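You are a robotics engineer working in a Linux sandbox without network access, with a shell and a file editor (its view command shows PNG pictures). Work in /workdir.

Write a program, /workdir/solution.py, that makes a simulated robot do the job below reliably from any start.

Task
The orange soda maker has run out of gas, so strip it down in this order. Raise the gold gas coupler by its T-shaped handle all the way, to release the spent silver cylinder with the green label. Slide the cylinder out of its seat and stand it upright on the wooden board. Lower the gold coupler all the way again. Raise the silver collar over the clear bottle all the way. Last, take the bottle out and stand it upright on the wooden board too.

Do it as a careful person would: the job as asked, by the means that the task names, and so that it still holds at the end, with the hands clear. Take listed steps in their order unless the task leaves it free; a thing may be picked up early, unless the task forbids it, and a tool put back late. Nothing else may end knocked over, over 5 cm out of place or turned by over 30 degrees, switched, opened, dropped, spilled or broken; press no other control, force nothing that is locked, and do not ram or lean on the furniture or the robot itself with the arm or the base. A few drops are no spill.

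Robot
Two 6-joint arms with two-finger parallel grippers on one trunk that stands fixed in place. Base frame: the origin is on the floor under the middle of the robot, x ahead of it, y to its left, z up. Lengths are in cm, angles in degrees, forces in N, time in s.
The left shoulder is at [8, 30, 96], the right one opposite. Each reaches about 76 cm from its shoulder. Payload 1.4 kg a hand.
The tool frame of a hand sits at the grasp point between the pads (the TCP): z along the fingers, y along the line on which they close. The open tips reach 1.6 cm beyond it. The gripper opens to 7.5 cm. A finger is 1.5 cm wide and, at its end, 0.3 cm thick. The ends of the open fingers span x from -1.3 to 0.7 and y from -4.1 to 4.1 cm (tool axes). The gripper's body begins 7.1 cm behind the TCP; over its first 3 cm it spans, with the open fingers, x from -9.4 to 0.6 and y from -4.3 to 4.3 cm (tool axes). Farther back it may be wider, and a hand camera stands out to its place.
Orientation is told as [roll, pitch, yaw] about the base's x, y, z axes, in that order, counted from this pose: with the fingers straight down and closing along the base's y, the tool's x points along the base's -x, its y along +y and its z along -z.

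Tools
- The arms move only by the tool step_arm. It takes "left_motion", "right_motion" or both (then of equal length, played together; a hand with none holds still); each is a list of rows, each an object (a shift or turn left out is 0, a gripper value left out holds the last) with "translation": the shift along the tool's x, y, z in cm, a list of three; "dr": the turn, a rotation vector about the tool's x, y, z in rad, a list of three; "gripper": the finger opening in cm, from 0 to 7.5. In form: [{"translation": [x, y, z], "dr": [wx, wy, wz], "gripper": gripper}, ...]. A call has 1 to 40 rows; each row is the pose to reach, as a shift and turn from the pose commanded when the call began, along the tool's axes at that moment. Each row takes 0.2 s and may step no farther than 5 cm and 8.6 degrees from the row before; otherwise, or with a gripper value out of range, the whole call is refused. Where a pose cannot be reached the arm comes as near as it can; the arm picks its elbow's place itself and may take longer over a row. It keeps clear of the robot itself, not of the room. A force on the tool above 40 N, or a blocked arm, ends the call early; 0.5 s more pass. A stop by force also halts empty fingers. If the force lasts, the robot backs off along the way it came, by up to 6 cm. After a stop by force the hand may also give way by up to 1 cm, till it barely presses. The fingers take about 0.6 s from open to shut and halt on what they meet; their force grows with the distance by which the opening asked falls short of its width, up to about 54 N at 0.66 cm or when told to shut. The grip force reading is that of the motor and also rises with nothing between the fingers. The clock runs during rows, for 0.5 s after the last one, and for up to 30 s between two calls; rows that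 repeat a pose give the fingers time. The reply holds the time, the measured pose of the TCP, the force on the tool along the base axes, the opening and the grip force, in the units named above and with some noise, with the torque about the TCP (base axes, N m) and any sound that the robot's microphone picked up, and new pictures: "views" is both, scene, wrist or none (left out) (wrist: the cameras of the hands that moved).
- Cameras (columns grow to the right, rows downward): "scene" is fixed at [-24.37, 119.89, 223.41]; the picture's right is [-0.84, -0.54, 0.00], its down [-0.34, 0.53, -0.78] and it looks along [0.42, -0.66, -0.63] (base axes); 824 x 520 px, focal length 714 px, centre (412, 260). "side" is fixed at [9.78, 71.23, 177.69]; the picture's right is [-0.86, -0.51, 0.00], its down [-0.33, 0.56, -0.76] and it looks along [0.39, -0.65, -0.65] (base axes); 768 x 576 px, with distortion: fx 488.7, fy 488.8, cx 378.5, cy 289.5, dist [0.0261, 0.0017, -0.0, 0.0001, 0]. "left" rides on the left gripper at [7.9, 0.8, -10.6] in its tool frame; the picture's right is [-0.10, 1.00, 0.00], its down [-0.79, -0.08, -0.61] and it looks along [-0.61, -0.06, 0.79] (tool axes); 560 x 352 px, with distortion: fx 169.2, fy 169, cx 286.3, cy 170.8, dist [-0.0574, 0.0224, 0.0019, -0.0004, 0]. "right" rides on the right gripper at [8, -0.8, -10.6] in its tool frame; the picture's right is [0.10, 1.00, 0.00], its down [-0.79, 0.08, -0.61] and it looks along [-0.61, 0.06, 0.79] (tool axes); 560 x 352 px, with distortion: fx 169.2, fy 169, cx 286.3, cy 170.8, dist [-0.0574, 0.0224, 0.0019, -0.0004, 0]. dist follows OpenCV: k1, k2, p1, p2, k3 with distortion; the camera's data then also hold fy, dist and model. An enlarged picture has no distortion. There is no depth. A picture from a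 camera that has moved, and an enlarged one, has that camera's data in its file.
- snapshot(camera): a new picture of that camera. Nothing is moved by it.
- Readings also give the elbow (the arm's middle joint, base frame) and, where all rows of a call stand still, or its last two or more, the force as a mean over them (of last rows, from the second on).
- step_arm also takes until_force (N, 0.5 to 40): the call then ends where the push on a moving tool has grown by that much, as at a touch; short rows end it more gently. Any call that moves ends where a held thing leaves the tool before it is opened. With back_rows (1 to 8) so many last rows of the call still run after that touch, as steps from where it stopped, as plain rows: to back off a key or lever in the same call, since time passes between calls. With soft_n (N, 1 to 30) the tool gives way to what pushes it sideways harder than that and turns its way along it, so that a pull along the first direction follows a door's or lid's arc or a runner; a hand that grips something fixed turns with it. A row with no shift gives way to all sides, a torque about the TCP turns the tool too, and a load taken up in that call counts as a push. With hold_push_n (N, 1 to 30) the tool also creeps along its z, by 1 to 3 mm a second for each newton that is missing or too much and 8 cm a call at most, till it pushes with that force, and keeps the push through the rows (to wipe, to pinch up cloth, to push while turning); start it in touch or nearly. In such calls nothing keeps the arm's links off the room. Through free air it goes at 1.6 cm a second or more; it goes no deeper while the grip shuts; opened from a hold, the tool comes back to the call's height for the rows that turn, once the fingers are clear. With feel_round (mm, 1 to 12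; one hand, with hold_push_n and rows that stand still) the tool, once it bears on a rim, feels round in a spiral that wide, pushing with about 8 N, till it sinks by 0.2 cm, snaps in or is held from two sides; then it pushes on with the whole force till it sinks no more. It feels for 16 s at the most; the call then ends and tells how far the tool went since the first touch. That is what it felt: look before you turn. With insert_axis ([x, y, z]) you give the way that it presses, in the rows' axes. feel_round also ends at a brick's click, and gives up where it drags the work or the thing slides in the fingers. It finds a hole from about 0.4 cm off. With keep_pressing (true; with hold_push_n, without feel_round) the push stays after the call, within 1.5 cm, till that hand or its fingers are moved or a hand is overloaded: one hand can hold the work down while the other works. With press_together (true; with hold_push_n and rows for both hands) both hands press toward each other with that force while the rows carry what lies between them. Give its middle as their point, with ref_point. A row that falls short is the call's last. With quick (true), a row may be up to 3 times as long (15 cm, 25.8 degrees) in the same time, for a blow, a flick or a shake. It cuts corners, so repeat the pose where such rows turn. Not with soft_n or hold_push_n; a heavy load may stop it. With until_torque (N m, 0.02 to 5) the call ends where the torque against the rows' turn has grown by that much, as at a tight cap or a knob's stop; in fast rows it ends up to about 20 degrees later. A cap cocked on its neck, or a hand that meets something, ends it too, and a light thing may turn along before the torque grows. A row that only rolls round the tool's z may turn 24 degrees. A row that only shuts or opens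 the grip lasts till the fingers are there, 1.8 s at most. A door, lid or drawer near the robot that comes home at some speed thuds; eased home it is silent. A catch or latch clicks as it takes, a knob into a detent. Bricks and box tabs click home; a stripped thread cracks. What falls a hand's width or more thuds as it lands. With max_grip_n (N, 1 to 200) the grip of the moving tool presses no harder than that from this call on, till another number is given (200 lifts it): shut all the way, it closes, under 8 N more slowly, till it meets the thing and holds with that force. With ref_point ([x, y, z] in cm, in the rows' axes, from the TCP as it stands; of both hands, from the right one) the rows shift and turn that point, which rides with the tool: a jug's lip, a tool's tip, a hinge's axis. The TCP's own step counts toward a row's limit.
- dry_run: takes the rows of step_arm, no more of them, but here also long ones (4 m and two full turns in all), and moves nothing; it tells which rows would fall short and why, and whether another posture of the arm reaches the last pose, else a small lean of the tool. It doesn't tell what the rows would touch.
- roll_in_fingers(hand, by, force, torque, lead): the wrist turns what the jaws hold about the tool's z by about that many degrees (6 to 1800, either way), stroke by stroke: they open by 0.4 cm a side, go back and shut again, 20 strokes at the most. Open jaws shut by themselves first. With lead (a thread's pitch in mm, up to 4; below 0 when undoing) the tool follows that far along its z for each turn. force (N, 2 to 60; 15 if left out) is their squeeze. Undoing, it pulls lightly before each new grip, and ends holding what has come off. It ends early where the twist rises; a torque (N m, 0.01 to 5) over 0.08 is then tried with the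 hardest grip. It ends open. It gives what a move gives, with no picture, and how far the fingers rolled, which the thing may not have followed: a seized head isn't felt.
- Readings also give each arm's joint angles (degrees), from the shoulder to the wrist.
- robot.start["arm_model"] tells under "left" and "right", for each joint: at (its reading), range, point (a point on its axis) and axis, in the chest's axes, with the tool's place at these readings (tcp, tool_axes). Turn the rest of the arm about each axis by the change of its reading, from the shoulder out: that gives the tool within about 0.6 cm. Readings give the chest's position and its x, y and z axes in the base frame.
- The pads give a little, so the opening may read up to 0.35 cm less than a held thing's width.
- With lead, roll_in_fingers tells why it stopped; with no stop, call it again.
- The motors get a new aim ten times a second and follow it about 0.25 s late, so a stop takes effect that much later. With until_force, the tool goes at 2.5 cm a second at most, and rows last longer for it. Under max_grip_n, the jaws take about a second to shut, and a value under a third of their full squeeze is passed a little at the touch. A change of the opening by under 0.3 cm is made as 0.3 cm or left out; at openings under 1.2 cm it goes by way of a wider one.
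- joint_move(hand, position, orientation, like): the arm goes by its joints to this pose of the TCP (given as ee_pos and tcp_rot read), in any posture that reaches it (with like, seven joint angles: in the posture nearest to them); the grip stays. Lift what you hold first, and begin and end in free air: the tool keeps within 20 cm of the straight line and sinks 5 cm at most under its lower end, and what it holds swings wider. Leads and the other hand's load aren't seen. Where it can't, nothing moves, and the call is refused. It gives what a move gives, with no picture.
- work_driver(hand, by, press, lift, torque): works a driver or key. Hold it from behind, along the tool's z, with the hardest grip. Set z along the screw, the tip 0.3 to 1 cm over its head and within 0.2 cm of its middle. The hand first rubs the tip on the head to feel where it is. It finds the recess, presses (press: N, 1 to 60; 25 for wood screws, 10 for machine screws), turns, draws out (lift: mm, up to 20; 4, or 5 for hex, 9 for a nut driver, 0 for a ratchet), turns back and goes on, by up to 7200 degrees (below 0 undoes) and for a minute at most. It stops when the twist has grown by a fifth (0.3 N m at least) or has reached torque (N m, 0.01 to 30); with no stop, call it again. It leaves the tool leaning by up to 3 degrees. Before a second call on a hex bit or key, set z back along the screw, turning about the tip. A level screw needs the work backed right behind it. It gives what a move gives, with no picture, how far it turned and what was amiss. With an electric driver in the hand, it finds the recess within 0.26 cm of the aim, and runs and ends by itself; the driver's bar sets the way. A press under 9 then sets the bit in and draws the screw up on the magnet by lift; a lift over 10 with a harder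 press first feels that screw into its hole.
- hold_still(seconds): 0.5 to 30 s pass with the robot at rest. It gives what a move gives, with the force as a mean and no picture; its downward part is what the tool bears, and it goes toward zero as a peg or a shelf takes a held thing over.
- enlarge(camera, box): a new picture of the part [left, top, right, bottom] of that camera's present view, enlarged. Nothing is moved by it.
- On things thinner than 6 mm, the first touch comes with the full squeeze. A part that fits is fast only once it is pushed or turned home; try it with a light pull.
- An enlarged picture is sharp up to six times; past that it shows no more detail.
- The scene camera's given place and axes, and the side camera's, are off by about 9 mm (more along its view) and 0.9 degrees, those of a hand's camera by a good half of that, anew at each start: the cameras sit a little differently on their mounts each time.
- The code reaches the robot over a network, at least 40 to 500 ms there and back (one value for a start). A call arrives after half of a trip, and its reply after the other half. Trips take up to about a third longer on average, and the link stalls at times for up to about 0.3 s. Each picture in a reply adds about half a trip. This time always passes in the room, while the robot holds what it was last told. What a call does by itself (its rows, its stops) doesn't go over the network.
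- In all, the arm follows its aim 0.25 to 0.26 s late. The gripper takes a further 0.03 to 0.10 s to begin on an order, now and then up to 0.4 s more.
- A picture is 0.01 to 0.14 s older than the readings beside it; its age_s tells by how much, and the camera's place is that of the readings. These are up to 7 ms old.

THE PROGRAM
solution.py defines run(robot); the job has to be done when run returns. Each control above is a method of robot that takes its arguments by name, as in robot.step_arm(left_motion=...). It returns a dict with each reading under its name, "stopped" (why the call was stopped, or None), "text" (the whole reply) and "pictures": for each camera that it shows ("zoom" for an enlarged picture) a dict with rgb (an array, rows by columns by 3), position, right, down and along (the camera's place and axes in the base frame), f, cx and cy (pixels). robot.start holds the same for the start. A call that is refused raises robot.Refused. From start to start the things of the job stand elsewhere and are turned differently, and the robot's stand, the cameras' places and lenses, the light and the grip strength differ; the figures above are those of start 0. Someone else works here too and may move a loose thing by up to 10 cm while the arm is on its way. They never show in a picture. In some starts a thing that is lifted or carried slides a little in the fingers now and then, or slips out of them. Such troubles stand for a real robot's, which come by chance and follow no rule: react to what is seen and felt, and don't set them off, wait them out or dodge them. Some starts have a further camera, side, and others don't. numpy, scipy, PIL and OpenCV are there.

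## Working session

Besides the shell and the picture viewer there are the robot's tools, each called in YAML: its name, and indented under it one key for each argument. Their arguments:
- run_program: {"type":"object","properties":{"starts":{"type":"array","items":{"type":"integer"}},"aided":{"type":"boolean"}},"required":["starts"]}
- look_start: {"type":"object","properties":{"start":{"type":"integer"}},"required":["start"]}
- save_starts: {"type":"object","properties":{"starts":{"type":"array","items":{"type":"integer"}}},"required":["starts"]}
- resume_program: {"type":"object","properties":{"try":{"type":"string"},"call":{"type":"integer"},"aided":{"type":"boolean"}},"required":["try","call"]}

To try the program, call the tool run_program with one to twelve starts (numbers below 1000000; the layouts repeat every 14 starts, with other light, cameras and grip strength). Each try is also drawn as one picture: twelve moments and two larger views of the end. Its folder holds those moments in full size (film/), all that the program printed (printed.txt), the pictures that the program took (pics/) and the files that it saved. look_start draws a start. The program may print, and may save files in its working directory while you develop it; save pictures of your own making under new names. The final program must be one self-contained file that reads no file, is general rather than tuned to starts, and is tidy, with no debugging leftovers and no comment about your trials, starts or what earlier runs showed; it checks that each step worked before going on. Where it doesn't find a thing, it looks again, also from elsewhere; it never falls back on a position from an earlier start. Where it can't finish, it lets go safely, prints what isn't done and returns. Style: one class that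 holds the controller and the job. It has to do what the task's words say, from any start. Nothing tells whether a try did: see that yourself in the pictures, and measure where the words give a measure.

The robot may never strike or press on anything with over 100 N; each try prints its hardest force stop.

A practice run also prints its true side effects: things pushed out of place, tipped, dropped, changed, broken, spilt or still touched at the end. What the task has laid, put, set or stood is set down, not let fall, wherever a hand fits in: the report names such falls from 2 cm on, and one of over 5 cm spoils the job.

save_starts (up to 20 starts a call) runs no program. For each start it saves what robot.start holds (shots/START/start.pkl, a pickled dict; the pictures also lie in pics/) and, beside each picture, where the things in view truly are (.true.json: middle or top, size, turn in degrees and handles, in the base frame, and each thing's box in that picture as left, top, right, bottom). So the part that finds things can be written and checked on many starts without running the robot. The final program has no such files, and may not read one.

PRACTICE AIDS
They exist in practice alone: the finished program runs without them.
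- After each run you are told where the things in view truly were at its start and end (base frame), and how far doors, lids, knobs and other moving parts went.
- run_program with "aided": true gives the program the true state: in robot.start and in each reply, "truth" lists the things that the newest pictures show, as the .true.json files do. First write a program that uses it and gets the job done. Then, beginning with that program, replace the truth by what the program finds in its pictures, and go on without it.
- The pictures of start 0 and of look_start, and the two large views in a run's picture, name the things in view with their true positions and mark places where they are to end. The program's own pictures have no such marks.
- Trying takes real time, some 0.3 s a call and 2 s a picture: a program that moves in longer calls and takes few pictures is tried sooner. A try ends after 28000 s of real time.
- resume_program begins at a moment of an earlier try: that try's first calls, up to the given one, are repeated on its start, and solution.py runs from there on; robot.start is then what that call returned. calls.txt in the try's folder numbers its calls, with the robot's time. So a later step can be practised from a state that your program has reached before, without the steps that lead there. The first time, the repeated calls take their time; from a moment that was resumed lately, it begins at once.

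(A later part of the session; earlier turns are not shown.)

run_program:
  starts: [1020,1021,1022,1023,1024,1025,1026,1027,1028,1029,1030,1031]
  aided: false

```text
start 1020: the program ran to its end; ended at 367 s after 200 calls; force stops 0; side effects: none; picture: runs/053_start1020/film.png
truly, at the start (base frame, cm): gas coupler middle [60.7, -17.5, 121.3], slid to -0.0 (shut 0.0, open 5.2); gas cylinder middle [63.0, -17.5, 106.2], turned 180.0 degrees; wooden board middle [61.4, 26.2, 92.1], turned 90.0 degrees; soda maker collar middle [63.0, -1.6, 116.6], slid to 4.5 (shut 0.0, open 4.5); soda bottle middle [63.0, -2.8, 103.8], turned 180.0 degrees; dish cloth middle [58.2, -53.2, 91.1], its own corners [[48.8, -43.4, 91.1], [48.3, -62.1, 91.1], [67.1, -62.7, 91.1], [67.6, -44.1, 91.1]], 100% lying open; cutlery drawer middle [70.7, 23.0, 77.1], slid to 0.0 (shut 0.0, open 41.0); candle drawer middle [70.4, -42.0, 76.9], slid to 0.0 (shut 0.0, open 41.0); milk jug middle [65.3, 52.1, 96.0], turned -80.0 degrees; ice drawer middle [73.0, -43.0, 95.5], slid to 0.0 (shut 0.0, open 14.0); ice button middle [67.5, -37.0, 113.0], slid to -0.0 (shut 0.0, open 0.2); soda maker middle [63.0, -9.0, 109.5], turned 180.0 degrees; wrapping drawer middle [70.7, 23.0, 61.2], slid to 0.0 (shut 0.0, open 41.0)
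truly, at the end (base frame, cm): gas coupler middle [61.0, -17.3, 121.3], slid to -0.0 (shut 0.0, open 5.2); gas cylinder middle [66.4, 30.6, 106.8], turned -156.0 degrees; wooden board middle [61.4, 26.2, 92.1], turned 89.0 degrees; soda maker collar middle [63.3, -1.3, 121.1], slid to 0.01 (shut 0.0, open 4.5); soda bottle middle [55.9, 16.7, 104.4], turned 174.0 degrees
truly, parts that move: gas coupler slides from 0 (shut) to 52 (open) mm: -0 at the start, -0 to 52 on the way, -0 at the end; soda maker collar slides from 0 (shut) to 45 (open) mm: 45 at the start, 0 to 45 on the way, 0.1 at the end; cutlery drawer slides from 0 (shut) to 410 (open) mm: 0 at the start, 0 to 0 on the way, 0 at the end; candle drawer slides from 0 (shut) to 410 (open) mm: 0 at the start, 0 to 0 on the way, 0 at the end; ice drawer slides from 0 (shut) to 140 (open) mm: 0 at the start, 0 to 0 on the way, 0 at the end; ice button slides from 0 (shut) to 2 (open) mm: -0 at the start, -0 to -0 on the way, -0 at the end; wrapping drawer slides from 0 (shut) to 410 (open) mm: 0 at the start, 0 to 0 on the way, 0 at the end; fizz button slides from 0 (shut) to 2 (open) mm: -0 at the start, -0 to -0 on the way, -0 at the end
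The soda maker is stripped down.

start 1021: the program ran to its end; ended at 382 s after 206 calls; force stops 0; side effects: none; picture: runs/053_start1021/film.png
truly, at the start (base frame, cm): gas coupler middle [60.7, -17.5, 121.3], slid to -0.0 (shut 0.0, open 5.2); gas cylinder middle [63.0, -17.5, 106.2], turned 180.0 degrees; wooden board middle [65.1, 24.5, 92.1], turned 99.0 degrees; soda maker collar middle [63.0, -1.6, 116.6], slid to 4.5 (shut 0.0, open 4.5); soda bottle middle [63.0, -2.8, 103.8], turned 180.0 degrees; dish cloth middle [58.2, -53.2, 91.1], its own corners [[48.8, -43.4, 91.1], [48.3, -62.1, 91.1], [67.1, -62.7, 91.1], [67.6, -44.1, 91.1]], 100% lying open; cutlery drawer middle [70.7, 23.0, 77.1], slid to 0.0 (shut 0.0, open 41.0); candle drawer middle [70.4, -42.0, 76.9], slid to 0.0 (shut 0.0, open 41.0); milk jug middle [65.3, 52.1, 96.0], turned -80.0 degrees; ice drawer middle [73.0, -43.0, 95.5], slid to 0.0 (shut 0.0, open 14.0); ice button middle [67.5, -37.0, 113.0], slid to -0.0 (shut 0.0, open 0.2); soda maker middle [63.0, -9.0, 109.5], turned 180.0 degrees; wrapping drawer middle [70.7, 23.0, 61.2], slid to 0.0 (shut 0.0, open 41.0)
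truly, at the end (base frame, cm): gas coupler middle [61.3, -15.9, 121.3], slid to -0.0 (shut 0.0, open 5.2); gas cylinder middle [67.7, 31.1, 106.8], turned -151.0 degrees; wooden board middle [65.1, 24.5, 92.1], turned 99.0 degrees; soda maker collar middle [62.5, 0.2, 121.1], slid to 0.01 (shut 0.0, open 4.5); soda bottle middle [59.3, 18.0, 104.4], turned 176.0 degrees
truly, parts that move: gas coupler slides from 0 (shut) to 52 (open) mm: -0 at the start, -0 to 52 on the way, -0 at the end; soda maker collar slides from 0 (shut) to 45 (open) mm: 45 at the start, -0 to 45 on the way, 0.1 at the end; cutlery drawer slides from 0 (shut) to 410 (open) mm: 0 at the start, 0 to 0 on the way, 0 at the end; candle drawer slides from 0 (shut) to 410 (open) mm: 0 at the start, 0 to 0 on the way, 0 at the end; ice drawer slides from 0 (shut) to 140 (open) mm: 0 at the start, 0 to 0 on the way, 0 at the end; ice button slides from 0 (shut) to 2 (open) mm: -0 at the start, -0 to -0 on the way, -0 at the end; wrapping drawer slides from 0 (shut) to 410 (open) mm: 0 at the start, 0 to 0 on the way, 0 at the end; fizz button slides from 0 (shut) to 2 (open) mm: -0 at the start, -0 to -0 on the way, -0 at the end
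The soda maker is stripped down.

start 1022: the program ran to its end; ended at 394 s after 203 calls; force stops 0; side effects: none; picture: runs/053_start1022/film.png
truly, at the start (base frame, cm): gas coupler middle [60.7, -12.5, 121.3], slid to -0.0 (shut 0.0, open 5.2); gas cylinder middle [63.0, -12.5, 106.2], turned 180.0 degrees; wooden board middle [61.5, 29.6, 92.1], turned 94.0 degrees; soda maker collar middle [63.0, 3.4, 116.6], slid to 4.5 (shut 0.0, open 4.5); soda bottle middle [63.0, 2.2, 103.8], turned 180.0 degrees; dish cloth middle [58.2, -48.2, 91.1], its own corners [[48.8, -38.4, 91.1], [48.3, -57.1, 91.1], [67.1, -57.7, 91.1], [67.6, -39.1, 91.1]], 100% lying open; cutlery drawer middle [70.7, 28.0, 77.1], slid to 0.0 (shut 0.0, open 41.0); candle drawer middle [70.4, -37.0, 76.9], slid to 0.0 (shut 0.0, open 41.0); ice drawer middle [73.0, -38.0, 95.5], slid to 0.0 (shut 0.0, open 14.0); ice button middle [67.5, -32.0, 113.0], slid to -0.0 (shut 0.0, open 0.2); milk jug middle [65.3, 57.1, 96.0], turned -80.0 degrees; soda maker middle [63.0, -4.0, 109.5], turned 180.0 degrees; wrapping drawer middle [70.7, 28.0, 61.2], slid to 0.0 (shut 0.0, open 41.0); ice maker middle [84.0, -38.0, 104.5], turned -90.0 degrees
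truly, at the end (base frame, cm): gas coupler middle [60.8, -13.1, 121.3], slid to -0.0 (shut 0.0, open 5.2); gas cylinder middle [66.4, 34.8, 106.8], turned -155.0 degrees; wooden board middle [61.5, 29.6, 92.1], turned 94.0 degrees; soda maker collar middle [62.8, 2.9, 121.1], slid to 0.01 (shut 0.0, open 4.5); soda bottle middle [56.3, 20.0, 104.4], turned 178.0 degrees
truly, parts that move: gas coupler slides from 0 (shut) to 52 (open) mm: -0 at the start, -0 to 52 on the way, -0 at the end; soda maker collar slides from 0 (shut) to 45 (open) mm: 45 at the start, 0 to 45 on the way, 0.1 at the end; cutlery drawer slides from 0 (shut) to 410 (open) mm: 0 at the start, 0 to 0 on the way, 0 at the end; candle drawer slides from 0 (shut) to 410 (open) mm: 0 at the start, 0 to 0 on the way, 0 at the end; ice drawer slides from 0 (shut) to 140 (open) mm: 0 at the start, 0 to 0 on the way, 0 at the end; ice button slides from 0 (shut) to 2 (open) mm: -0 at the start, -0 to -0 on the way, -0 at the end; wrapping drawer slides from 0 (shut) to 410 (open) mm: 0 at the start, 0 to 0 on the way, 0 at the end; fizz button slides from 0 (shut) to 2 (open) mm: -0 at the start, -0 to -0 on the way, -0 at the end
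The soda maker is stripped down.

start 1023: the program ran to its end; ended at 412 s after 193 calls; force stops 0; side effects: none; picture: runs/053_start1023/film.png
truly, at the start (base frame, cm): gas coupler middle [55.7, -17.5, 121.3], slid to -0.0 (shut 0.0, open 5.2); gas cylinder middle [58.0, -17.5, 106.2], turned 180.0 degrees; wooden board middle [56.6, 26.9, 92.1], turned 179.0 degrees; soda maker collar middle [58.0, -1.6, 116.6], slid to 4.5 (shut 0.0, open 4.5); soda bottle middle [58.0, -2.8, 103.8], turned 180.0 degrees; dish cloth middle [53.2, -53.2, 91.1], its own corners [[43.8, -43.4, 91.1], [43.3, -62.1, 91.1], [62.1, -62.7, 91.1], [62.6, -44.1, 91.1]], 100% lying open; cutlery drawer middle [65.7, 23.0, 77.1], slid to 0.0 (shut 0.0, open 41.0); candle drawer middle [65.4, -42.0, 76.9], slid to 0.0 (shut 0.0, open 41.0); ice drawer middle [68.0, -43.0, 95.5], slid to 0.0 (shut 0.0, open 14.0); soda maker middle [58.0, -9.0, 109.5], turned 180.0 degrees; ice button middle [62.5, -37.0, 113.0], slid to -0.0 (shut 0.0, open 0.2); milk jug middle [60.3, 52.1, 96.0], turned -80.0 degrees; wrapping drawer middle [65.7, 23.0, 61.2], slid to 0.0 (shut 0.0, open 41.0)
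truly, at the end (base frame, cm): gas coupler middle [55.8, -17.4, 121.3], slid to -0.0 (shut 0.0, open 5.2); gas cylinder middle [66.7, 30.6, 106.8], turned -150.0 degrees; wooden board middle [56.6, 26.9, 92.1], turned 179.0 degrees; soda maker collar middle [58.3, -1.4, 121.1], slid to 0.01 (shut 0.0, open 4.5); soda bottle middle [52.3, 21.1, 104.4], turned -180.0 degrees; dish cloth middle [53.2, -53.2, 91.1], its own corners [[43.8, -43.4, 91.1], [43.3, -62.1, 91.1], [62.1, -62.7, 91.1], [62.6, -44.1, 91.1]], 100% lying open
truly, parts that move: gas coupler slides from 0 (shut) to 52 (open) mm: -0 at the start, -0 to 52 on the way, -0 at the end; soda maker collar slides from 0 (shut) to 45 (open) mm: 45 at the start, -0 to 45 on the way, 0.1 at the end; cutlery drawer slides from 0 (shut) to 410 (open) mm: 0 at the start, 0 to 0 on the way, 0 at the end; candle drawer slides from 0 (shut) to 410 (open) mm: 0 at the start, 0 to 0 on the way, 0 at the end; ice drawer slides from 0 (shut) to 140 (open) mm: 0 at the start, 0 to 0 on the way, 0 at the end; ice button slides from 0 (shut) to 2 (open) mm: -0 at the start, -0 to -0 on the way, -0 at the end; wrapping drawer slides from 0 (shut) to 410 (open) mm: 0 at the start, 0 to 0 on the way, 0 at the end; fizz button slides from 0 (shut) to 2 (open) mm: -0 at the start, -0 to -0 on the way, -0 at the end
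The soda maker is stripped down.

start 1024: the program ran to its end; ended at 698 s after 264 calls; force stops 0; side effects: soda gas tipped; soda gas on the floor; soda maker was pushed out of place; soda gas was dropped, not set down; picture: runs/053_start1024/film.png
truly, at the start (base frame, cm): gas coupler middle [60.7, -17.5, 121.3], slid to -0.0 (shut 0.0, open 5.2); gas cylinder middle [63.0, -17.5, 106.2], turned 180.0 degrees; wooden board middle [63.0, 23.4, 92.1], turned 2.0 degrees; soda maker collar middle [63.0, -1.6, 116.6], slid to 4.5 (shut 0.0, open 4.5); soda bottle middle [63.0, -2.8, 103.8], turned 180.0 degrees; dish cloth middle [58.2, -53.2, 91.1], its own corners [[48.8, -43.4, 91.1], [48.3, -62.1, 91.1], [67.1, -62.7, 91.1], [67.6, -44.1, 91.1]], 100% lying open; candle drawer middle [70.4, -42.0, 76.9], slid to 0.0 (shut 0.0, open 41.0); ice drawer middle [73.0, -43.0, 95.5], slid to 0.0 (shut 0.0, open 14.0); ice button middle [67.5, -37.0, 113.0], slid to -0.0 (shut 0.0, open 0.2); soda maker middle [63.0, -9.0, 109.5], turned 180.0 degrees; cutlery drawer middle [70.7, 23.0, 77.1], slid to 0.0 (shut 0.0, open 41.0); milk jug middle [65.3, 52.1, 96.0], turned -80.0 degrees
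truly, at the end (base frame, cm): gas coupler middle [51.7, -4.6, 126.4], slid to 5.18 (shut 0.0, open 5.2); gas cylinder middle [43.2, 32.8, 2.9], turned 44.0 degrees; wooden board middle [63.2, 26.2, 92.1], turned 0.0 degrees; soda maker collar middle [64.5, 5.1, 116.6], slid to 4.5 (shut 0.0, open 4.5); soda bottle middle [63.7, 4.2, 103.8], turned 135.0 degrees
truly, parts that move: gas coupler slides from 0 (shut) to 52 (open) mm: -0 at the start, -0 to 52 on the way, 51.8 at the end; soda maker collar slides from 0 (shut) to 45 (open) mm: 45 at the start, 45 to 45 on the way, 45 at the end; candle drawer slides from 0 (shut) to 410 (open) mm: 0 at the start, 0 to 0 on the way, 0 at the end; ice drawer slides from 0 (shut) to 140 (open) mm: 0 at the start, 0 to 0 on the way, 0 at the end; ice button slides from 0 (shut) to 2 (open) mm: -0 at the start, -0 to -0 on the way, -0 at the end; cutlery drawer slides from 0 (shut) to 410 (open) mm: 0 at the start, 0 to 0 on the way, 0 at the end; fizz button slides from 0 (shut) to 2 (open) mm: -0 at the start, -0 to -0 on the way, -0 at the end
Setback: stopped in row 13 (right hand): the held thing left the tool; the commanded pose is now the measured one
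Setback: the cylinder is not to be seen standing
Setback: the cylinder is not to be seen standing
Setback: the cylinder is not to be seen standing
Setback: the cylinder is not to be seen standing
Setback: the cylinder is not to be seen standing
Setback: the cylinder is not to be seen standing
Setback: the cylinder is not to be seen standing
Setback: the cylinder is not to be seen standing
Setback: the cylinder is not to be seen standing
Setback: the cylinder is not to be seen standing
Setback: the cylinder is not to be seen standing
Setback: the cylinder is not to be seen standing
Not done: stand the cylinder on the board; lower the gas coupler; raise the collar; stand the bottle on the board

start 1025: the program ran to its end; ended at 368 s after 194 calls; force stops 0; side effects: none; picture: runs/053_start1025/film.png
truly, at the start (base frame, cm): gas coupler middle [60.7, -17.5, 121.3], slid to -0.0 (shut 0.0, open 5.2); gas cylinder middle [63.0, -17.5, 106.2], turned 180.0 degrees; wooden board middle [62.1, 24.8, 92.1], turned -180.0 degrees; soda maker collar middle [63.0, -1.6, 116.6], slid to 4.5 (shut 0.0, open 4.5); soda bottle middle [63.0, -2.8, 103.8], turned 180.0 degrees; dish cloth middle [58.2, -53.2, 91.1], its own corners [[48.8, -43.4, 91.1], [48.3, -62.1, 91.1], [67.1, -62.7, 91.1], [67.6, -44.1, 91.1]], 100% lying open; candle drawer middle [70.4, -42.0, 76.9], slid to 0.0 (shut 0.0, open 41.0); ice drawer middle [73.0, -43.0, 95.5], slid to 0.0 (shut 0.0, open 14.0); ice button middle [67.5, -37.0, 113.0], slid to -0.0 (shut 0.0, open 0.2); soda maker middle [63.0, -9.0, 109.5], turned 180.0 degrees; cutlery drawer middle [70.7, 23.0, 77.1], slid to 0.0 (shut 0.0, open 41.0); milk jug middle [65.3, 52.1, 96.0], turned -80.0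 degrees
truly, at the end (base frame, cm): gas coupler middle [60.9, -17.0, 121.3], slid to -0.0 (shut 0.0, open 5.2); gas cylinder middle [68.7, 30.3, 106.8], turned -159.0 degrees; wooden board middle [62.1, 24.8, 92.1], turned -180.0 degrees; soda maker collar middle [63.7, -1.1, 121.1], slid to 0.01 (shut 0.0, open 4.5); soda bottle middle [57.3, 18.5, 104.4], turned 176.0 degrees
truly, parts that move: gas coupler slides from 0 (shut) to 52 (open) mm: -0 at the start, -0 to 52 on the way, -0 at the end; soda maker collar slides from 0 (shut) to 45 (open) mm: 45 at the start, 0 to 45 on the way, 0.1 at the end; candle drawer slides from 0 (shut) to 410 (open) mm: 0 at the start, 0 to 0 on the way, 0 at the end; ice drawer slides from 0 (shut) to 140 (open) mm: 0 at the start, 0 to 0 on the way, 0 at the end; ice button slides from 0 (shut) to 2 (open) mm: -0 at the start, -0 to -0 on the way, -0 at the end; cutlery drawer slides from 0 (shut) to 410 (open) mm: 0 at the start, 0 to 0 on the way, 0 at the end; fizz button slides from 0 (shut) to 2 (open) mm: -0 at the start, -0 to -0 on the way, -0 at the end; froth button slides from 0 (shut) to 2 (open) mm: -0 at the start, -0 to -0 on the way, -0 at the end
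The soda maker is stripped down.

start 1026: the program ran to its end; ended at 541 s after 255 calls; force stops 6, the hardest at 40 N; side effects: none; picture: runs/053_start1026/film.png
truly, at the start (base frame, cm): gas coupler middle [65.7, -12.5, 121.3], slid to -0.0 (shut 0.0, open 5.2); gas cylinder middle [68.0, -12.5, 106.2], turned 180.0 degrees; wooden board middle [67.7, 29.8, 92.1], turned 179.0 degrees; soda maker collar middle [68.0, 3.4, 116.6], slid to 4.5 (shut 0.0, open 4.5); soda bottle middle [68.0, 2.2, 103.8], turned 180.0 degrees; dish cloth middle [63.2, -48.2, 91.1], its own corners [[53.8, -38.4, 91.1], [53.3, -57.1, 91.1], [72.1, -57.7, 91.1], [72.6, -39.1, 91.1]], 100% lying open; cutlery drawer middle [75.7, 28.0, 77.1], slid to 0.0 (shut 0.0, open 41.0); candle drawer middle [75.4, -37.0, 76.9], slid to 0.0 (shut 0.0, open 41.0); ice drawer middle [78.0, -38.0, 95.5], slid to 0.0 (shut 0.0, open 14.0); ice button middle [72.5, -32.0, 113.0], slid to -0.0 (shut 0.0, open 0.2); milk jug middle [70.3, 57.1, 96.0], turned -80.0 degrees; soda maker middle [68.0, -4.0, 109.5], turned 180.0 degrees
truly, at the end (base frame, cm): gas coupler middle [65.5, -10.1, 121.3], slid to -0.0 (shut 0.0, open 5.2); gas cylinder middle [70.8, 33.3, 106.8], turned -165.0 degrees; wooden board middle [67.7, 29.8, 92.1], turned 179.0 degrees; soda maker collar middle [67.3, 6.0, 121.1], slid to 0.01 (shut 0.0, open 4.5); soda bottle middle [59.3, 24.2, 104.4], turned -177.0 degrees
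truly, parts that move: gas coupler slides from 0 (shut) to 52 (open) mm: -0 at the start, -0 to 52 on the way, -0 at the end; soda maker collar slides from 0 (shut) to 45 (open) mm: 45 at the start, -0 to 45 on the way, 0.1 at the end; cutlery drawer slides from 0 (shut) to 410 (open) mm: 0 at the start, 0 to 0 on the way, 0 at the end; candle drawer slides from 0 (shut) to 410 (open) mm: 0 at the start, 0 to 0 on the way, 0 at the end; ice drawer slides from 0 (shut) to 140 (open) mm: 0 at the start, 0 to 0 on the way, 0 at the end; ice button slides from 0 (shut) to 2 (open) mm: -0 at the start, -0 to -0 on the way, -0 at the end; fizz button slides from 0 (shut) to 2 (open) mm: -0 at the start, -0 to -0 on the way, -0 at the end; froth button slides from 0 (shut) to 2 (open) mm: -0 at the start, -0 to -0 on the way, -0 at the end
Setback: the collar stopped short
The soda maker is stripped down.

start 1027: the program ran to its end; ended at 443 s after 236 calls; force stops 0; side effects: none; picture: runs/053_start1027/film.png
truly, at the start (base frame, cm): gas coupler middle [60.7, -12.5, 121.3], slid to -0.0 (shut 0.0, open 5.2); gas cylinder middle [63.0, -12.5, 106.2], turned 180.0 degrees; wooden board middle [63.3, 30.1, 92.1], turned 87.0 degrees; soda maker collar middle [63.0, 3.4, 116.6], slid to 4.5 (shut 0.0, open 4.5); soda bottle middle [63.0, 2.2, 103.8], turned 180.0 degrees; dish cloth middle [58.2, -48.2, 91.1], its own corners [[48.8, -38.4, 91.1], [48.3, -57.1, 91.1], [67.1, -57.7, 91.1], [67.6, -39.1, 91.1]], 100% lying open; cutlery drawer middle [70.7, 28.0, 77.1], slid to 0.0 (shut 0.0, open 41.0); candle drawer middle [70.4, -37.0, 76.9], slid to 0.0 (shut 0.0, open 41.0); ice drawer middle [73.0, -38.0, 95.5], slid to 0.0 (shut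 0.0, open 14.0); ice button middle [67.5, -32.0, 113.0], slid to -0.0 (shut 0.0, open 0.2); milk jug middle [65.3, 57.1, 96.0], turned -80.0 degrees; wrapping drawer middle [70.7, 28.0, 61.2], slid to 0.0 (shut 0.0, open 41.0); soda maker middle [63.0, -4.0, 109.5], turned 180.0 degrees; ice maker middle [84.0, -38.0, 104.5], turned -90.0 degrees
truly, at the end (base frame, cm): gas coupler middle [60.0, -12.2, 121.3], slid to -0.0 (shut 0.0, open 5.2); gas cylinder middle [66.1, 35.5, 106.8], turned -154.0 degrees; wooden board middle [63.3, 30.1, 92.1], turned 87.0 degrees; soda maker collar middle [62.9, 3.7, 121.1], slid to 0.01 (shut 0.0, open 4.5); soda bottle middle [56.4, 20.9, 104.4], turned -179.0 degrees
truly, parts that move: gas coupler slides from 0 (shut) to 52 (open) mm: -0 at the start, -0 to 52 on the way, -0 at the end; soda maker collar slides from 0 (shut) to 45 (open) mm: 45 at the start, -0 to 45 on the way, 0.1 at the end; cutlery drawer slides from 0 (shut) to 410 (open) mm: 0 at the start, 0 to 0 on the way, 0 at the end; candle drawer slides from 0 (shut) to 410 (open) mm: 0 at the start, 0 to 0 on the way, 0 at the end; ice drawer slides from 0 (shut) to 140 (open) mm: 0 at the start, 0 to 0 on the way, 0 at the end; ice button slides from 0 (shut) to 2 (open) mm: -0 at the start, -0 to -0 on the way, -0 at the end; wrapping drawer slides from 0 (shut) to 410 (open) mm: 0 at the start, 0 to 0 on the way, 0 at the end; fizz button slides from 0 (shut) to 2 (open) mm: -0 at the start, -0 to -0 on the way, -0 at the end
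Setback: stopped in row 11 (right hand): the held thing left the tool; the commanded pose is now the measured one
Setback: stopped in row 9 (left hand): the held thing left the tool; the commanded pose is now the measured one
The soda maker is stripped down.

start 1028: the program ran to its end; ended at 348 s after 190 calls; force stops 0; side effects: none; picture: runs/053_start1028/film.png
truly, at the start (base frame, cm): gas coupler middle [60.7, -17.5, 121.3], slid to -0.0 (shut 0.0, open 5.2); gas cylinder middle [63.0, -17.5, 106.2], turned 180.0 degrees; wooden board middle [61.6, 24.7, 92.1], turned -177.0 degrees; soda maker collar middle [63.0, -1.6, 116.6], slid to 4.5 (shut 0.0, open 4.5); soda bottle middle [63.0, -2.8, 103.8], turned 180.0 degrees; dish cloth middle [58.2, -53.2, 91.1], its own corners [[48.8, -43.4, 91.1], [48.3, -62.1, 91.1], [67.1, -62.7, 91.1], [67.6, -44.1, 91.1]], 100% lying open; candle drawer middle [70.4, -42.0, 76.9], slid to 0.0 (shut 0.0, open 41.0); ice drawer middle [73.0, -43.0, 95.5], slid to 0.0 (shut 0.0, open 14.0); ice button middle [67.5, -37.0, 113.0], slid to -0.0 (shut 0.0, open 0.2); soda maker middle [63.0, -9.0, 109.5], turned 180.0 degrees; milk jug middle [65.3, 52.1, 96.0], turned -80.0 degrees; cutlery drawer middle [70.7, 23.0, 77.1], slid to 0.0 (shut 0.0, open 41.0)
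truly, at the end (base frame, cm): gas coupler middle [61.3, -17.2, 121.3], slid to -0.0 (shut 0.0, open 5.2); gas cylinder middle [67.0, 30.7, 106.8], turned -149.0 degrees; wooden board middle [61.6, 24.7, 92.1], turned -177.0 degrees; soda maker collar middle [63.4, -1.2, 121.1], slid to 0.01 (shut 0.0, open 4.5); soda bottle middle [56.2, 18.4, 104.4], turned 177.0 degrees
truly, parts that move: gas coupler slides from 0 (shut) to 52 (open) mm: -0 at the start, -0 to 52 on the way, -0 at the end; soda maker collar slides from 0 (shut) to 45 (open) mm: 45 at the start, 0 to 45 on the way, 0.1 at the end; candle drawer slides from 0 (shut) to 410 (open) mm: 0 at the start, 0 to 0 on the way, 0 at the end; ice drawer slides from 0 (shut) to 140 (open) mm: 0 at the start, 0 to 0 on the way, 0 at the end; ice button slides from 0 (shut) to 2 (open) mm: -0 at the start, -0 to -0 on the way, -0 at the end; cutlery drawer slides from 0 (shut) to 410 (open) mm: 0 at the start, 0 to 0 on the way, 0 at the end; fizz button slides from 0 (shut) to 2 (open) mm: -0 at the start, -0 to -0 on the way, -0 at the end
The soda maker is stripped down.

start 1029: the program ran to its end; ended at 453 s after 222 calls; force stops 0; side effects: none; picture: runs/053_start1029/film.png
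truly, at the start (base frame, cm): gas coupler middle [60.7, -17.5, 121.3], slid to -0.0 (shut 0.0, open 5.2); gas cylinder middle [63.0, -17.5, 106.2], turned 180.0 degrees; wooden board middle [62.2, 28.1, 92.1], turned 179.0 degrees; soda maker collar middle [63.0, -1.6, 116.6], slid to 4.5 (shut 0.0, open 4.5); soda bottle middle [63.0, -2.8, 103.8], turned 180.0 degrees; dish cloth middle [58.2, -53.2, 91.1], its own corners [[48.8, -43.4, 91.1], [48.3, -62.1, 91.1], [67.1, -62.7, 91.1], [67.6, -44.1, 91.1]], 100% lying open; candle drawer middle [70.4, -42.0, 76.9], slid to 0.0 (shut 0.0, open 41.0); ice drawer middle [73.0, -43.0, 95.5], slid to 0.0 (shut 0.0, open 14.0); ice button middle [67.5, -37.0, 113.0], slid to -0.0 (shut 0.0, open 0.2); soda maker middle [63.0, -9.0, 109.5], turned 180.0 degrees; milk jug middle [65.3, 52.1, 96.0], turned -80.0 degrees; cutlery drawer middle [70.7, 23.0, 77.1], slid to 0.0 (shut 0.0, open 41.0)
truly, at the end (base frame, cm): gas coupler middle [60.2, -18.1, 121.3], slid to -0.0 (shut 0.0, open 5.2); gas cylinder middle [68.3, 29.1, 106.8], turned -160.0 degrees; wooden board middle [62.2, 28.1, 92.1], turned 179.0 degrees; soda maker collar middle [62.7, -2.2, 121.1], slid to 0.02 (shut 0.0, open 4.5); soda bottle middle [54.7, 22.6, 104.4], turned 180.0 degrees
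truly, parts that move: gas coupler slides from 0 (shut) to 52 (open) mm: -0 at the start, -0 to 52 on the way, -0 at the end; soda maker collar slides from 0 (shut) to 45 (open) mm: 45 at the start, 0 to 45 on the way, 0.2 at the end; candle drawer slides from 0 (shut) to 410 (open) mm: 0 at the start, 0 to 0 on the way, 0 at the end; ice drawer slides from 0 (shut) to 140 (open) mm: 0 at the start, 0 to 0 on the way, 0 at the end; ice button slides from 0 (shut) to 2 (open) mm: -0 at the start, -0 to -0 on the way, -0 at the end; cutlery drawer slides from 0 (shut) to 410 (open) mm: 0 at the start, 0 to 0 on the way, 0 at the end; fizz button slides from 0 (shut) to 2 (open) mm: -0 at the start, -0 to -0 on the way, -0 at the end; froth button slides from 0 (shut) to 2 (open) mm: -0 at the start, -0 to -0 on the way, -0 at the end
Setback: stopped in row 14 (right hand): the held thing left the tool; the commanded pose is now the measured one
The soda maker is stripped down.

start 1030: the program ran to its end; ended at 405 s after 210 calls; force stops 1, the hardest at 40 N; side effects: none; picture: runs/053_start1030/film.png
truly, at the start (base frame, cm): gas coupler middle [60.7, -22.5, 121.3], slid to -0.0 (shut 0.0, open 5.2); gas cylinder middle [63.0, -22.5, 106.2], turned 180.0 degrees; wooden board middle [60.6, 20.7, 92.1], turned -90.0 degrees; soda maker collar middle [63.0, -6.6, 116.6], slid to 4.5 (shut 0.0, open 4.5); soda bottle middle [63.0, -7.8, 103.8], turned 180.0 degrees; milk jug middle [65.3, 47.1, 96.0], turned -80.0 degrees; dish cloth middle [58.2, -58.2, 91.1], its own corners [[48.8, -48.4, 91.1], [48.3, -67.1, 91.1], [67.1, -67.7, 91.1], [67.6, -49.1, 91.1]], 100% lying open; cutlery drawer middle [70.7, 18.0, 77.1], slid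 to 0.0 (shut 0.0, open 41.0); soda maker middle [63.0, -14.0, 109.5], turned 180.0 degrees; candle drawer middle [70.4, -47.0, 76.9], slid to 0.0 (shut 0.0, open 41.0); ice drawer middle [73.0, -48.0, 95.5], slid to 0.0 (shut 0.0, open 14.0); ice button middle [67.5, -42.0, 113.0], slid to -0.0 (shut 0.0, open 0.2); wrapping drawer middle [70.7, 18.0, 61.2], slid to 0.0 (shut 0.0, open 41.0)
truly, at the end (base frame, cm): gas coupler middle [61.3, -21.0, 121.3], slid to -0.0 (shut 0.0, open 5.2); gas cylinder middle [65.7, 24.8, 106.8], turned -159.0 degrees; wooden board middle [60.6, 20.7, 92.1], turned -90.0 degrees; soda maker collar middle [63.8, -5.1, 121.1], slid to 0.01 (shut 0.0, open 4.5); soda bottle middle [57.2, 12.2, 104.4], turned 172.0 degrees
truly, parts that move: gas coupler slides from 0 (shut) to 52 (open) mm: -0 at the start, -0 to 52 on the way, -0 at the end; soda maker collar slides from 0 (shut) to 45 (open) mm: 45 at the start, -0 to 45 on the way, 0.1 at the end; cutlery drawer slides from 0 (shut) to 410 (open) mm: 0 at the start, 0 to 0 on the way, 0 at the end; candle drawer slides from 0 (shut) to 410 (open) mm: 0 at the start, 0 to 0 on the way, 0 at the end; ice drawer slides from 0 (shut) to 140 (open) mm: 0 at the start, 0 to 0 on the way, 0 at the end; ice button slides from 0 (shut) to 2 (open) mm: -0 at the start, -0 to -0 on the way, -0 at the end; wrapping drawer slides from 0 (shut) to 410 (open) mm: 0 at the start, 0 to 0 on the way, 0 at the end; fizz button slides from 0 (shut) to 2 (open) mm: -0 at the start, -0 to -0 on the way, -0 at the end
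The soda maker is stripped down.

start 1031: the program ran to its end; ended at 416 s after 202 calls; force stops 0; side effects: none; picture: runs/053_start1031/film.png
truly, at the start (base frame, cm): gas coupler middle [50.7, -17.5, 121.3], slid to -0.0 (shut 0.0, open 5.2); gas cylinder middle [53.0, -17.5, 106.2], turned 180.0 degrees; wooden board middle [52.9, 25.5, 92.1], turned 89.0 degrees; soda maker collar middle [53.0, -1.6, 116.6], slid to 4.5 (shut 0.0, open 4.5); soda bottle middle [53.0, -2.8, 103.8], turned 180.0 degrees; dish cloth middle [48.2, -53.2, 91.1], its own corners [[38.8, -43.4, 91.1], [38.3, -62.1, 91.1], [57.1, -62.7, 91.1], [57.6, -44.1, 91.1]], 100% lying open; cutlery drawer middle [60.7, 23.0, 77.1], slid to 0.0 (shut 0.0, open 41.0); candle drawer middle [60.4, -42.0, 76.9], slid to 0.0 (shut 0.0, open 41.0); milk jug middle [55.3, 52.1, 96.0], turned -80.0 degrees; ice drawer middle [63.0, -43.0, 95.5], slid to 0.0 (shut 0.0, open 14.0); ice button middle [57.5, -37.0, 113.0], slid to -0.0 (shut 0.0, open 0.2); soda maker middle [53.0, -9.0, 109.5], turned 180.0 degrees; wrapping drawer middle [60.7, 23.0, 61.2], slid to 0.0 (shut 0.0, open 41.0); ice maker middle [74.0, -43.0, 104.5], turned -90.0 degrees
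truly, at the end (base frame, cm): gas coupler middle [51.0, -17.8, 121.3], slid to -0.0 (shut 0.0, open 5.2); gas cylinder middle [60.2, 30.0, 106.8], turned -147.0 degrees; wooden board middle [52.9, 25.5, 92.1], turned 89.0 degrees; soda maker collar middle [52.9, -1.8, 121.1], slid to 0.01 (shut 0.0, open 4.5); soda bottle middle [46.9, 16.2, 104.4], turned 171.0 degrees; dish cloth middle [48.2, -53.2, 91.1], its own corners [[38.8, -43.4, 91.1], [38.3, -62.1, 91.1], [57.1, -62.7, 91.1], [57.6, -44.1, 91.1]], 100% lying open; milk jug middle [55.3, 52.1, 96.0], turned -80.0 degrees
truly, parts that move: gas coupler slides from 0 (shut) to 52 (open) mm: -0 at the start, -0 to 52 on the way, -0 at the end; soda maker collar slides from 0 (shut) to 45 (open) mm: 45 at the start, -0 to 45 on the way, 0.1 at the end; cutlery drawer slides from 0 (shut) to 410 (open) mm: 0 at the start, 0 to 0 on the way, 0 at the end; candle drawer slides from 0 (shut) to 410 (open) mm: 0 at the start, 0 to 0 on the way, 0 at the end; ice drawer slides from 0 (shut) to 140 (open) mm: 0 at the start, 0 to 0 on the way, 0 at the end; ice button slides from 0 (shut) to 2 (open) mm: -0 at the start, -0 to -0 on the way, -0 at the end; wrapping drawer slides from 0 (shut) to 410 (open) mm: 0 at the start, 0 to 0 on the way, 0 at the end; fizz button slides from 0 (shut) to 2 (open) mm: -0 at the start, -0 to -0 on the way, -0 at the end
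The soda maker is stripped down.
```

View /workdir/runs/053_start1024/film.png

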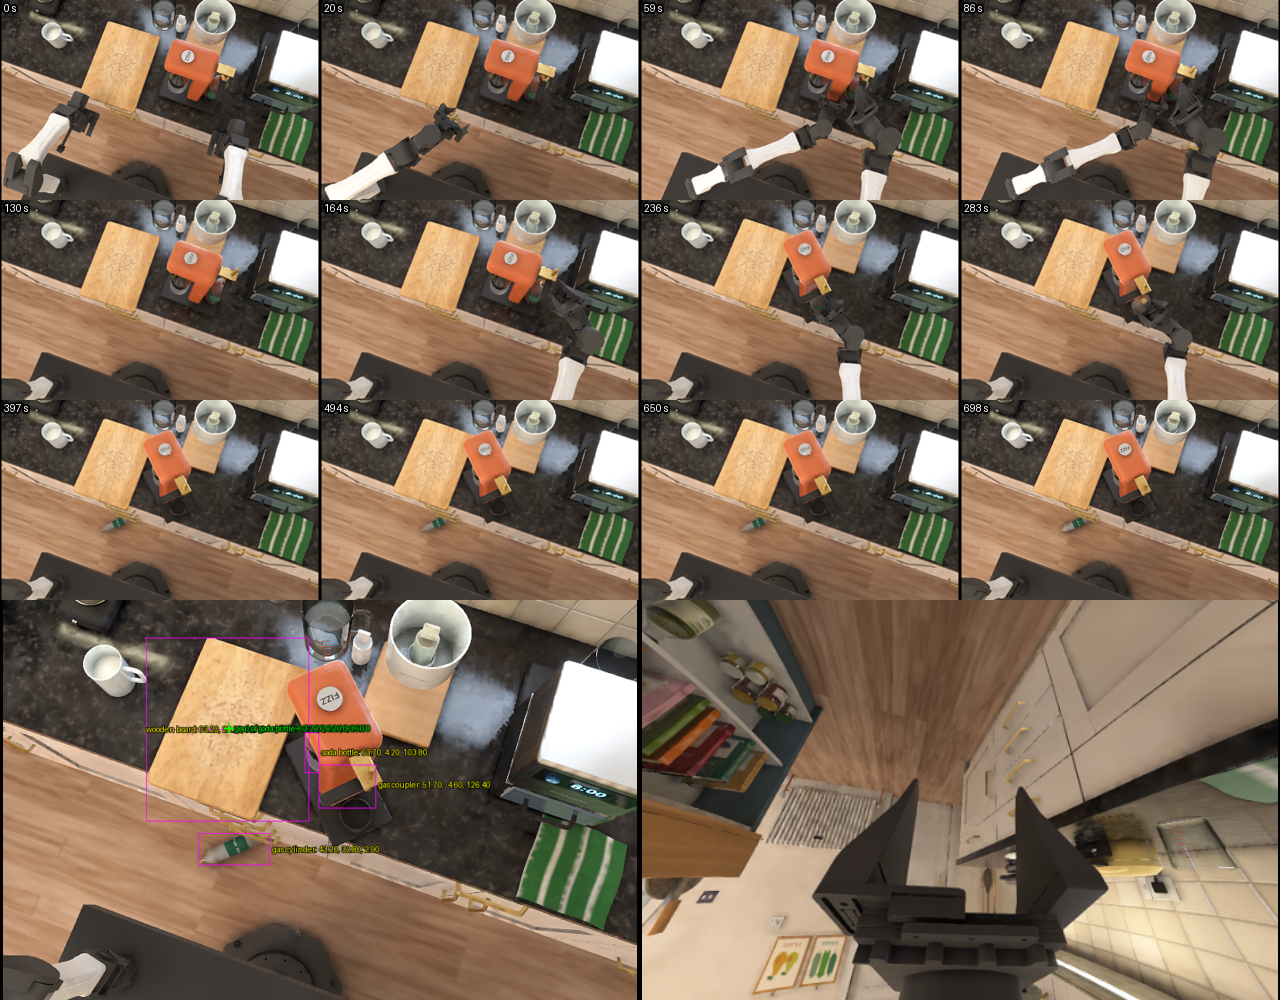

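```bash
cd /workdir; sed -n 50,135p runs/053_start1024/calls.txt | sed 's/ s step_arm//' | tr '\n' ';'; echo; ls runs/053_start1024/pics | grep png | sed -n 14,50p | tr '\n' ' '; ls runs/053_start1024/film
```

```text
50 121.3;51 122.8;52 124.0;53 129.6;54 130.8 s joint_move;55 131.3 s enlarge;56 132.3 s enlarge;57 137.0;58 138.9;59 140.0;60 142.8;61 143.9;62 145.9;63 147.3;64 148.4;65 150.3;66 151.4;67 153.4;68 154.6;69 155.9;70 157.1;71 159.2;72 160.3;73 164.3;74 165.5;75 166.8;76 169.4;77 175.2;78 176.3 s joint_move;79 176.8 s enlarge;80 177.8 s enlarge;81 183.0;82 184.7;83 185.9;84 189.8;85 191.0;86 198.0;87 201.7;88 202.8;89 207.8;90 211.4;91 214.0;92 215.1;93 217.3;94 218.4;95 220.1;96 222.0;97 223.4;98 224.6;99 233.4;100 234.6;101 236.4;102 237.6;103 239.4;104 241.9;105 247.7;106 248.2 s enlarge;107 249.1 s snapshot;108 250.4 s enlarge;109 251.4 s enlarge;110 252.3 s snapshot;111 253.7 s enlarge;112 258.8;113 262.3;114 263.5;115 267.6;116 268.7;117 270.8;118 271.9;119 273.1;120 274.9;121 276.9;122 278.2;123 279.4;124 281.5;125 282.7;126 283.9;127 285.0;128 291.7;129 293.3;130 294.9;131 296.0;132 304.2;133 305.4;134 307.3;135 308.4;
032_right.png 070_right.png 074_zoom.png 075_zoom.png 079_right.png 081_right.png 085_right.png 092_right.png 103_zoom.png 104_zoom.png 108_left.png 110_left.png 114_right.png 119_right.png 121_right.png 126_right.png 128_right.png 135_zoom.png 136_side.png 138_zoom.png 139_zoom.png 140_scene.png 141_zoom.png 144_right.png 147_right.png 150_right.png 154_right.png 163_right.png 166_right.png 172_zoom.png 173_zoom.png 176_left.png 178_left.png 182_right.png 186_zoom.png 187_zoom.png 190_left.png 00_0s.png
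01_20s.png
02_59s.png
03_86s.png
04_130s.png
05_164s.png
06_236s.png
07_283s.png
08_397s.png
09_494s.png
10_650s.png
11_698s.png
```

```bash
cd /workdir && ls && cat src/1_head.py | head -150 && wc -l src/*.py solution.py
```

```text
__pycache__
a.png
b.png
base.py
boardtest.py
bt0.pkl
bt1.pkl
c.png
crop.py
errs.pkl
exp1.py
fb.png
final.sh
fitfing.py
fitgeo.py
geo.pkl
geo.py
good_022.py
job.py
job_009.py
kin.py
layouts.pkl
lg.sh
log.txt
m0.png
m1.png
m2.png
m3.png
mk.sh
mont.py
o1
o2
o3
o4
off.py
ov.py
pics
rep.py
runs
shots
showboard.py
solution.py
solution_v8_final.py
solution_v9_final.py
src
st1.py
st2.py
start0
start36.py
t1.py
t10.py
t11.py
t12.py
t13.py
t14.py
t15.py
t16.py
t17.py
t18.py
t19.py
t2.py
t20.py
t21.py
t22.py
t23.py
t24.py
t25.py
t26.py
t27.pkl
t27.py
t28.py
t29.py
t3.py
t30.py
t31.py
t32.py
t33.py
t34.pkl
t34.py
t35.py
t36.py
t37.py
t38.py
t39.py
t4.py
t40.py
t5.py
t6.py
t7.py
t8.py
t9.py
tab.py
"""Strip down the soda maker: gas coupler up, cylinder onto the board, coupler down,
collar up, bottle onto the board.

Things are found by fitting the outlines of solid models to the pictures. The job is
planned in the machine's frame: the origin lies on the worktop under the machine's middle,
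x points away from the robot, y towards the bottle's side and z up. Lengths are in cm.
"""
import re
from contextlib import suppress
from functools import partial

import cv2
import numpy as np
from scipy.linalg import expm
from scipy.spatial import ConvexHull
from scipy.spatial.transform import Rotation

X, Y, Z = np.eye(3)

# The things of the job, in the machine's frame.
PLATE_SIZE = np.array([14.0, 25.0, 1.6])
PLATE_TOP = PLATE_SIZE[2]
SEAT = {"cylinder": np.array([0.0, -8.5, PLATE_TOP]), "bottle": np.array([0.0, 6.2, PLATE_TOP])}
CYLINDER_HEIGHT = 27.2
BOARD_SIZE = np.array([36.0, 25.0, 2.2])
TRAVEL = {"coupler": 5.2, "collar": 4.5}
BODY_POINTS = np.array([[x, -2, z] for x in (-3, 3) for z in range(6, 32, 4)]
                       + [[x, y, 35] for x in (-3, 0, 3) for y in range(-3, 11, 3)])
GRIP_RANGE = {"coupler": (0.65, 1.75), "collar": (0.65, 1.75), "column": (4.8, 6.5),
              "cylinder": (5.3, 6.3), "bottle": (3.55, 4.55)}
FOOT_RADIUS = {"cylinder": 2.9, "bottle": 3.9}
GRASP_HEIGHT = {"cylinder": 14.4, "bottle": 21.2}
# Where a hand stops to look on its way in: the distance left, and how far it dips for that.
STOPS = {"coupler": ((10, 0), (5, 0)), "collar": ((10, 0), (5, 0)), "column": ((12, 20), (5, 0)),
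         "cylinder": ((14, 20), (7, 0)), "bottle": ((13, 0), (6.5, 0))}
OPENING = {"coupler": (3.6, 3.0), "collar": (3.6, 3.0), "column": (7.2, 7.2),  # going in, going out
           "cylinder": (7.5, 7.5), "bottle": (6.0, 7.5)}
SQUEEZE = {"bottle": 25}
SHUT = {"cylinder": 4.6}  # the full squeeze, yet too wide to catch its valve should it slip
USUAL_WEIGHT = {"cylinder": 13.6, "bottle": 2.1}  # N, as the arm's sag shows it
OUTSIDE = np.array([-10.0, -17.5, 3.0])  # where the cylinder is clear of the machine
BOTTLE_OUT = np.array([-4.4, 8.8, 3.5])  # where the bottle is clear of the collar
COLUMN_HOLD = np.array([-3.2, -1.75, 12.5])
WAYSIDE = np.array([-10.9, 7.0, 0.0])  # where the right hand leaves the cylinder for the left one
BOARD_PLACE = {"cylinder": np.array([8.0, 41.0, 2.2]), "bottle": np.array([-7.0, 25.0, 2.2])}
WORK_AREA = np.array([[x, y, 0] for x in (-26, 24) for y in (-24, 60)]
                     + [[x, y, 38] for x in (-14, 10) for y in (-20, 45)])
MOST_SHIFT = 13.0  # by which a loose thing may be found moved
# Where the machine is looked for, in the base frame.
WORKTOP_SPOTS = np.array([[x, y, 91.0] for x in range(30, 95, 2) for y in range(-55, 55, 2)])

# Outline of one open finger as the hand's camera sees it, in the tool's frame.
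FINGER_OUTLINE = np.array([[-3.65, 3.75, -3.0], [-2.35, 3.75, -1.0], [-0.61, 3.75, 1.29],
                           [0.5, 3.75, 1.23], [0.55, 3.95, 1.23], [0.6, 4.13, 0.0],
                           [0.6, 4.41, -1.5], [0.6, 5.05, -3.0]])
OPEN = 7.5
WRIST = np.array([-4.3, 0.0, -16.7])  # where the last two joints' axes cross, in the tool's frame
WRIST_LINK = 7.4  # from there back to the forearm's end
SHOULDER_OUT, SHOULDER_UP = 2.0, 4.1  # from the arm's first joint to its second
EASY_SPAN, FULL_SPAN = 49.0, 51.3  # of upper arm and forearm
REACH = 76.0
JOINT_ERROR = np.array([0.7, 1.5, 0.0, 1.8, 1.8, 1.3, 3.5])  # degrees by which a reading may be off
JOINT_STIFFNESS = 100 * np.array([80, 80, np.inf, 80, 40, 10, 10])  # N cm per radian
MOST_FORCE = 36.0
MOST_STRAIN = 24.0  # how far a steadying hand's aim may lie below it
FAIR_FIT, GOOD_FIT, FIRM_FIT, CLOSE_FIT = 0.25, 0.4, 0.45, 0.55  # shares of an outline that lie on edges
LIKELY, SURE = 0.53, 0.66


class Setback(Exception):
    """A step did not go as planned and has to be begun anew."""


# ---------------------------------------------------------------- geometry

def unit(vector):
    return vector / np.linalg.norm(vector)


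def frame(position=(0, 0, 0), rotation=None):
    pose = np.eye(4)
    pose[:3, 3] = position
    if rotation is not None:
        pose[:3, :3] = rotation
    return pose


def apply(pose, points):
    return np.asarray(points, float) @ pose[:3, :3].T + pose[:3, 3]


def turn(axis, degrees):
    return Rotation.from_rotvec(np.radians(degrees) * np.asarray(axis, float)).as_matrix()


def rotvec(rotation):
    return Rotation.from_matrix(rotation).as_rotvec()


def difference(start, end):
    """The shift and the turn that lead from one pose to another."""
    return np.r_[end[:3, 3] - start[:3, 3], rotvec(end[:3, :3] @ start[:3, :3].T)]


def nudged(pose, change):
    return frame(pose[:3, 3] + change[:3], Rotation.from_rotvec(change[3:]).as_matrix() @ pose[:3, :3])


def row(step):
    return {"translation": step[:3, 3].tolist(), "dr": rotvec(step[:3, :3]).tolist()}


def hand_axes(yaw, dip=0.0, roll=0.0):
    """Tool axes with the fingers along yaw, dipped by dip; at roll 0 the camera hangs below."""
    return turn(Z, yaw) @ turn(Y, dip) @ turn(X, roll) @ turn(Y, 90)


def heading(yaw, descent=0.0):
    return turn(Z, yaw) @ X - descent * Z


def grid(half, spacing):
    """Level offsets that fill a square."""
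    ticks = np.arange(-half, half + spacing / 2, spacing)
    return np.array([[x, y, 0.0] for x in ticks for y in ticks])


def beyond(pose, size, points):
    """How far points lie outside the footprint of a slab; negative inside it."""
    return (np.abs(apply(np.linalg.inv(pose), points)[..., :2]) - size[:2] / 2).max(axis=-1)


def shifts(spread, axes=(X, Y, Z)):
    """Twists of the shifts that a fit may make, each as long as its likely size."""
    return [np.r_[spread * axis, 0, 0, 0] for axis in axes]


def turns(degrees, pivot, axes=(X, Y, Z)):
    """Twists of the turns about a pivot that a fit may make."""
    return [np.radians(degrees) * np.r_[np.cross(pivot, axis), axis] for axis in axes]


def motion_of(twist):
    matrix = np.zeros((4, 4))
    matrix[:3, :3] = np.cross(np.eye(3), twist[3:])
    matrix[:3, 3] = twist[:3]
    return expm(matrix)


# ---------------------------------------------------------------- solid models
   487 src/1_head.py
   471 src/1_head_v5.py
   471 src/1_head_v6.py
   475 src/1_head_v7.py
   484 src/1_head_v8.py
   756 src/2_ctl.py
   159 src/2_ctl_old.py
   457 src/2_ctl_v2.py
   465 src/2_ctl_v3.py
   677 src/2_ctl_v4.py
   700 src/2_ctl_v5.py
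   717 src/2_ctl_v6.py
   734 src/2_ctl_v7.py
   754 src/2_ctl_v8.py
     4 src/3_run.py
    97 src/dev.py
    18 src/exp1.py
    27 src/exp2.py
    14 src/exp_base.py
  1247 solution.py
  9214 total
```

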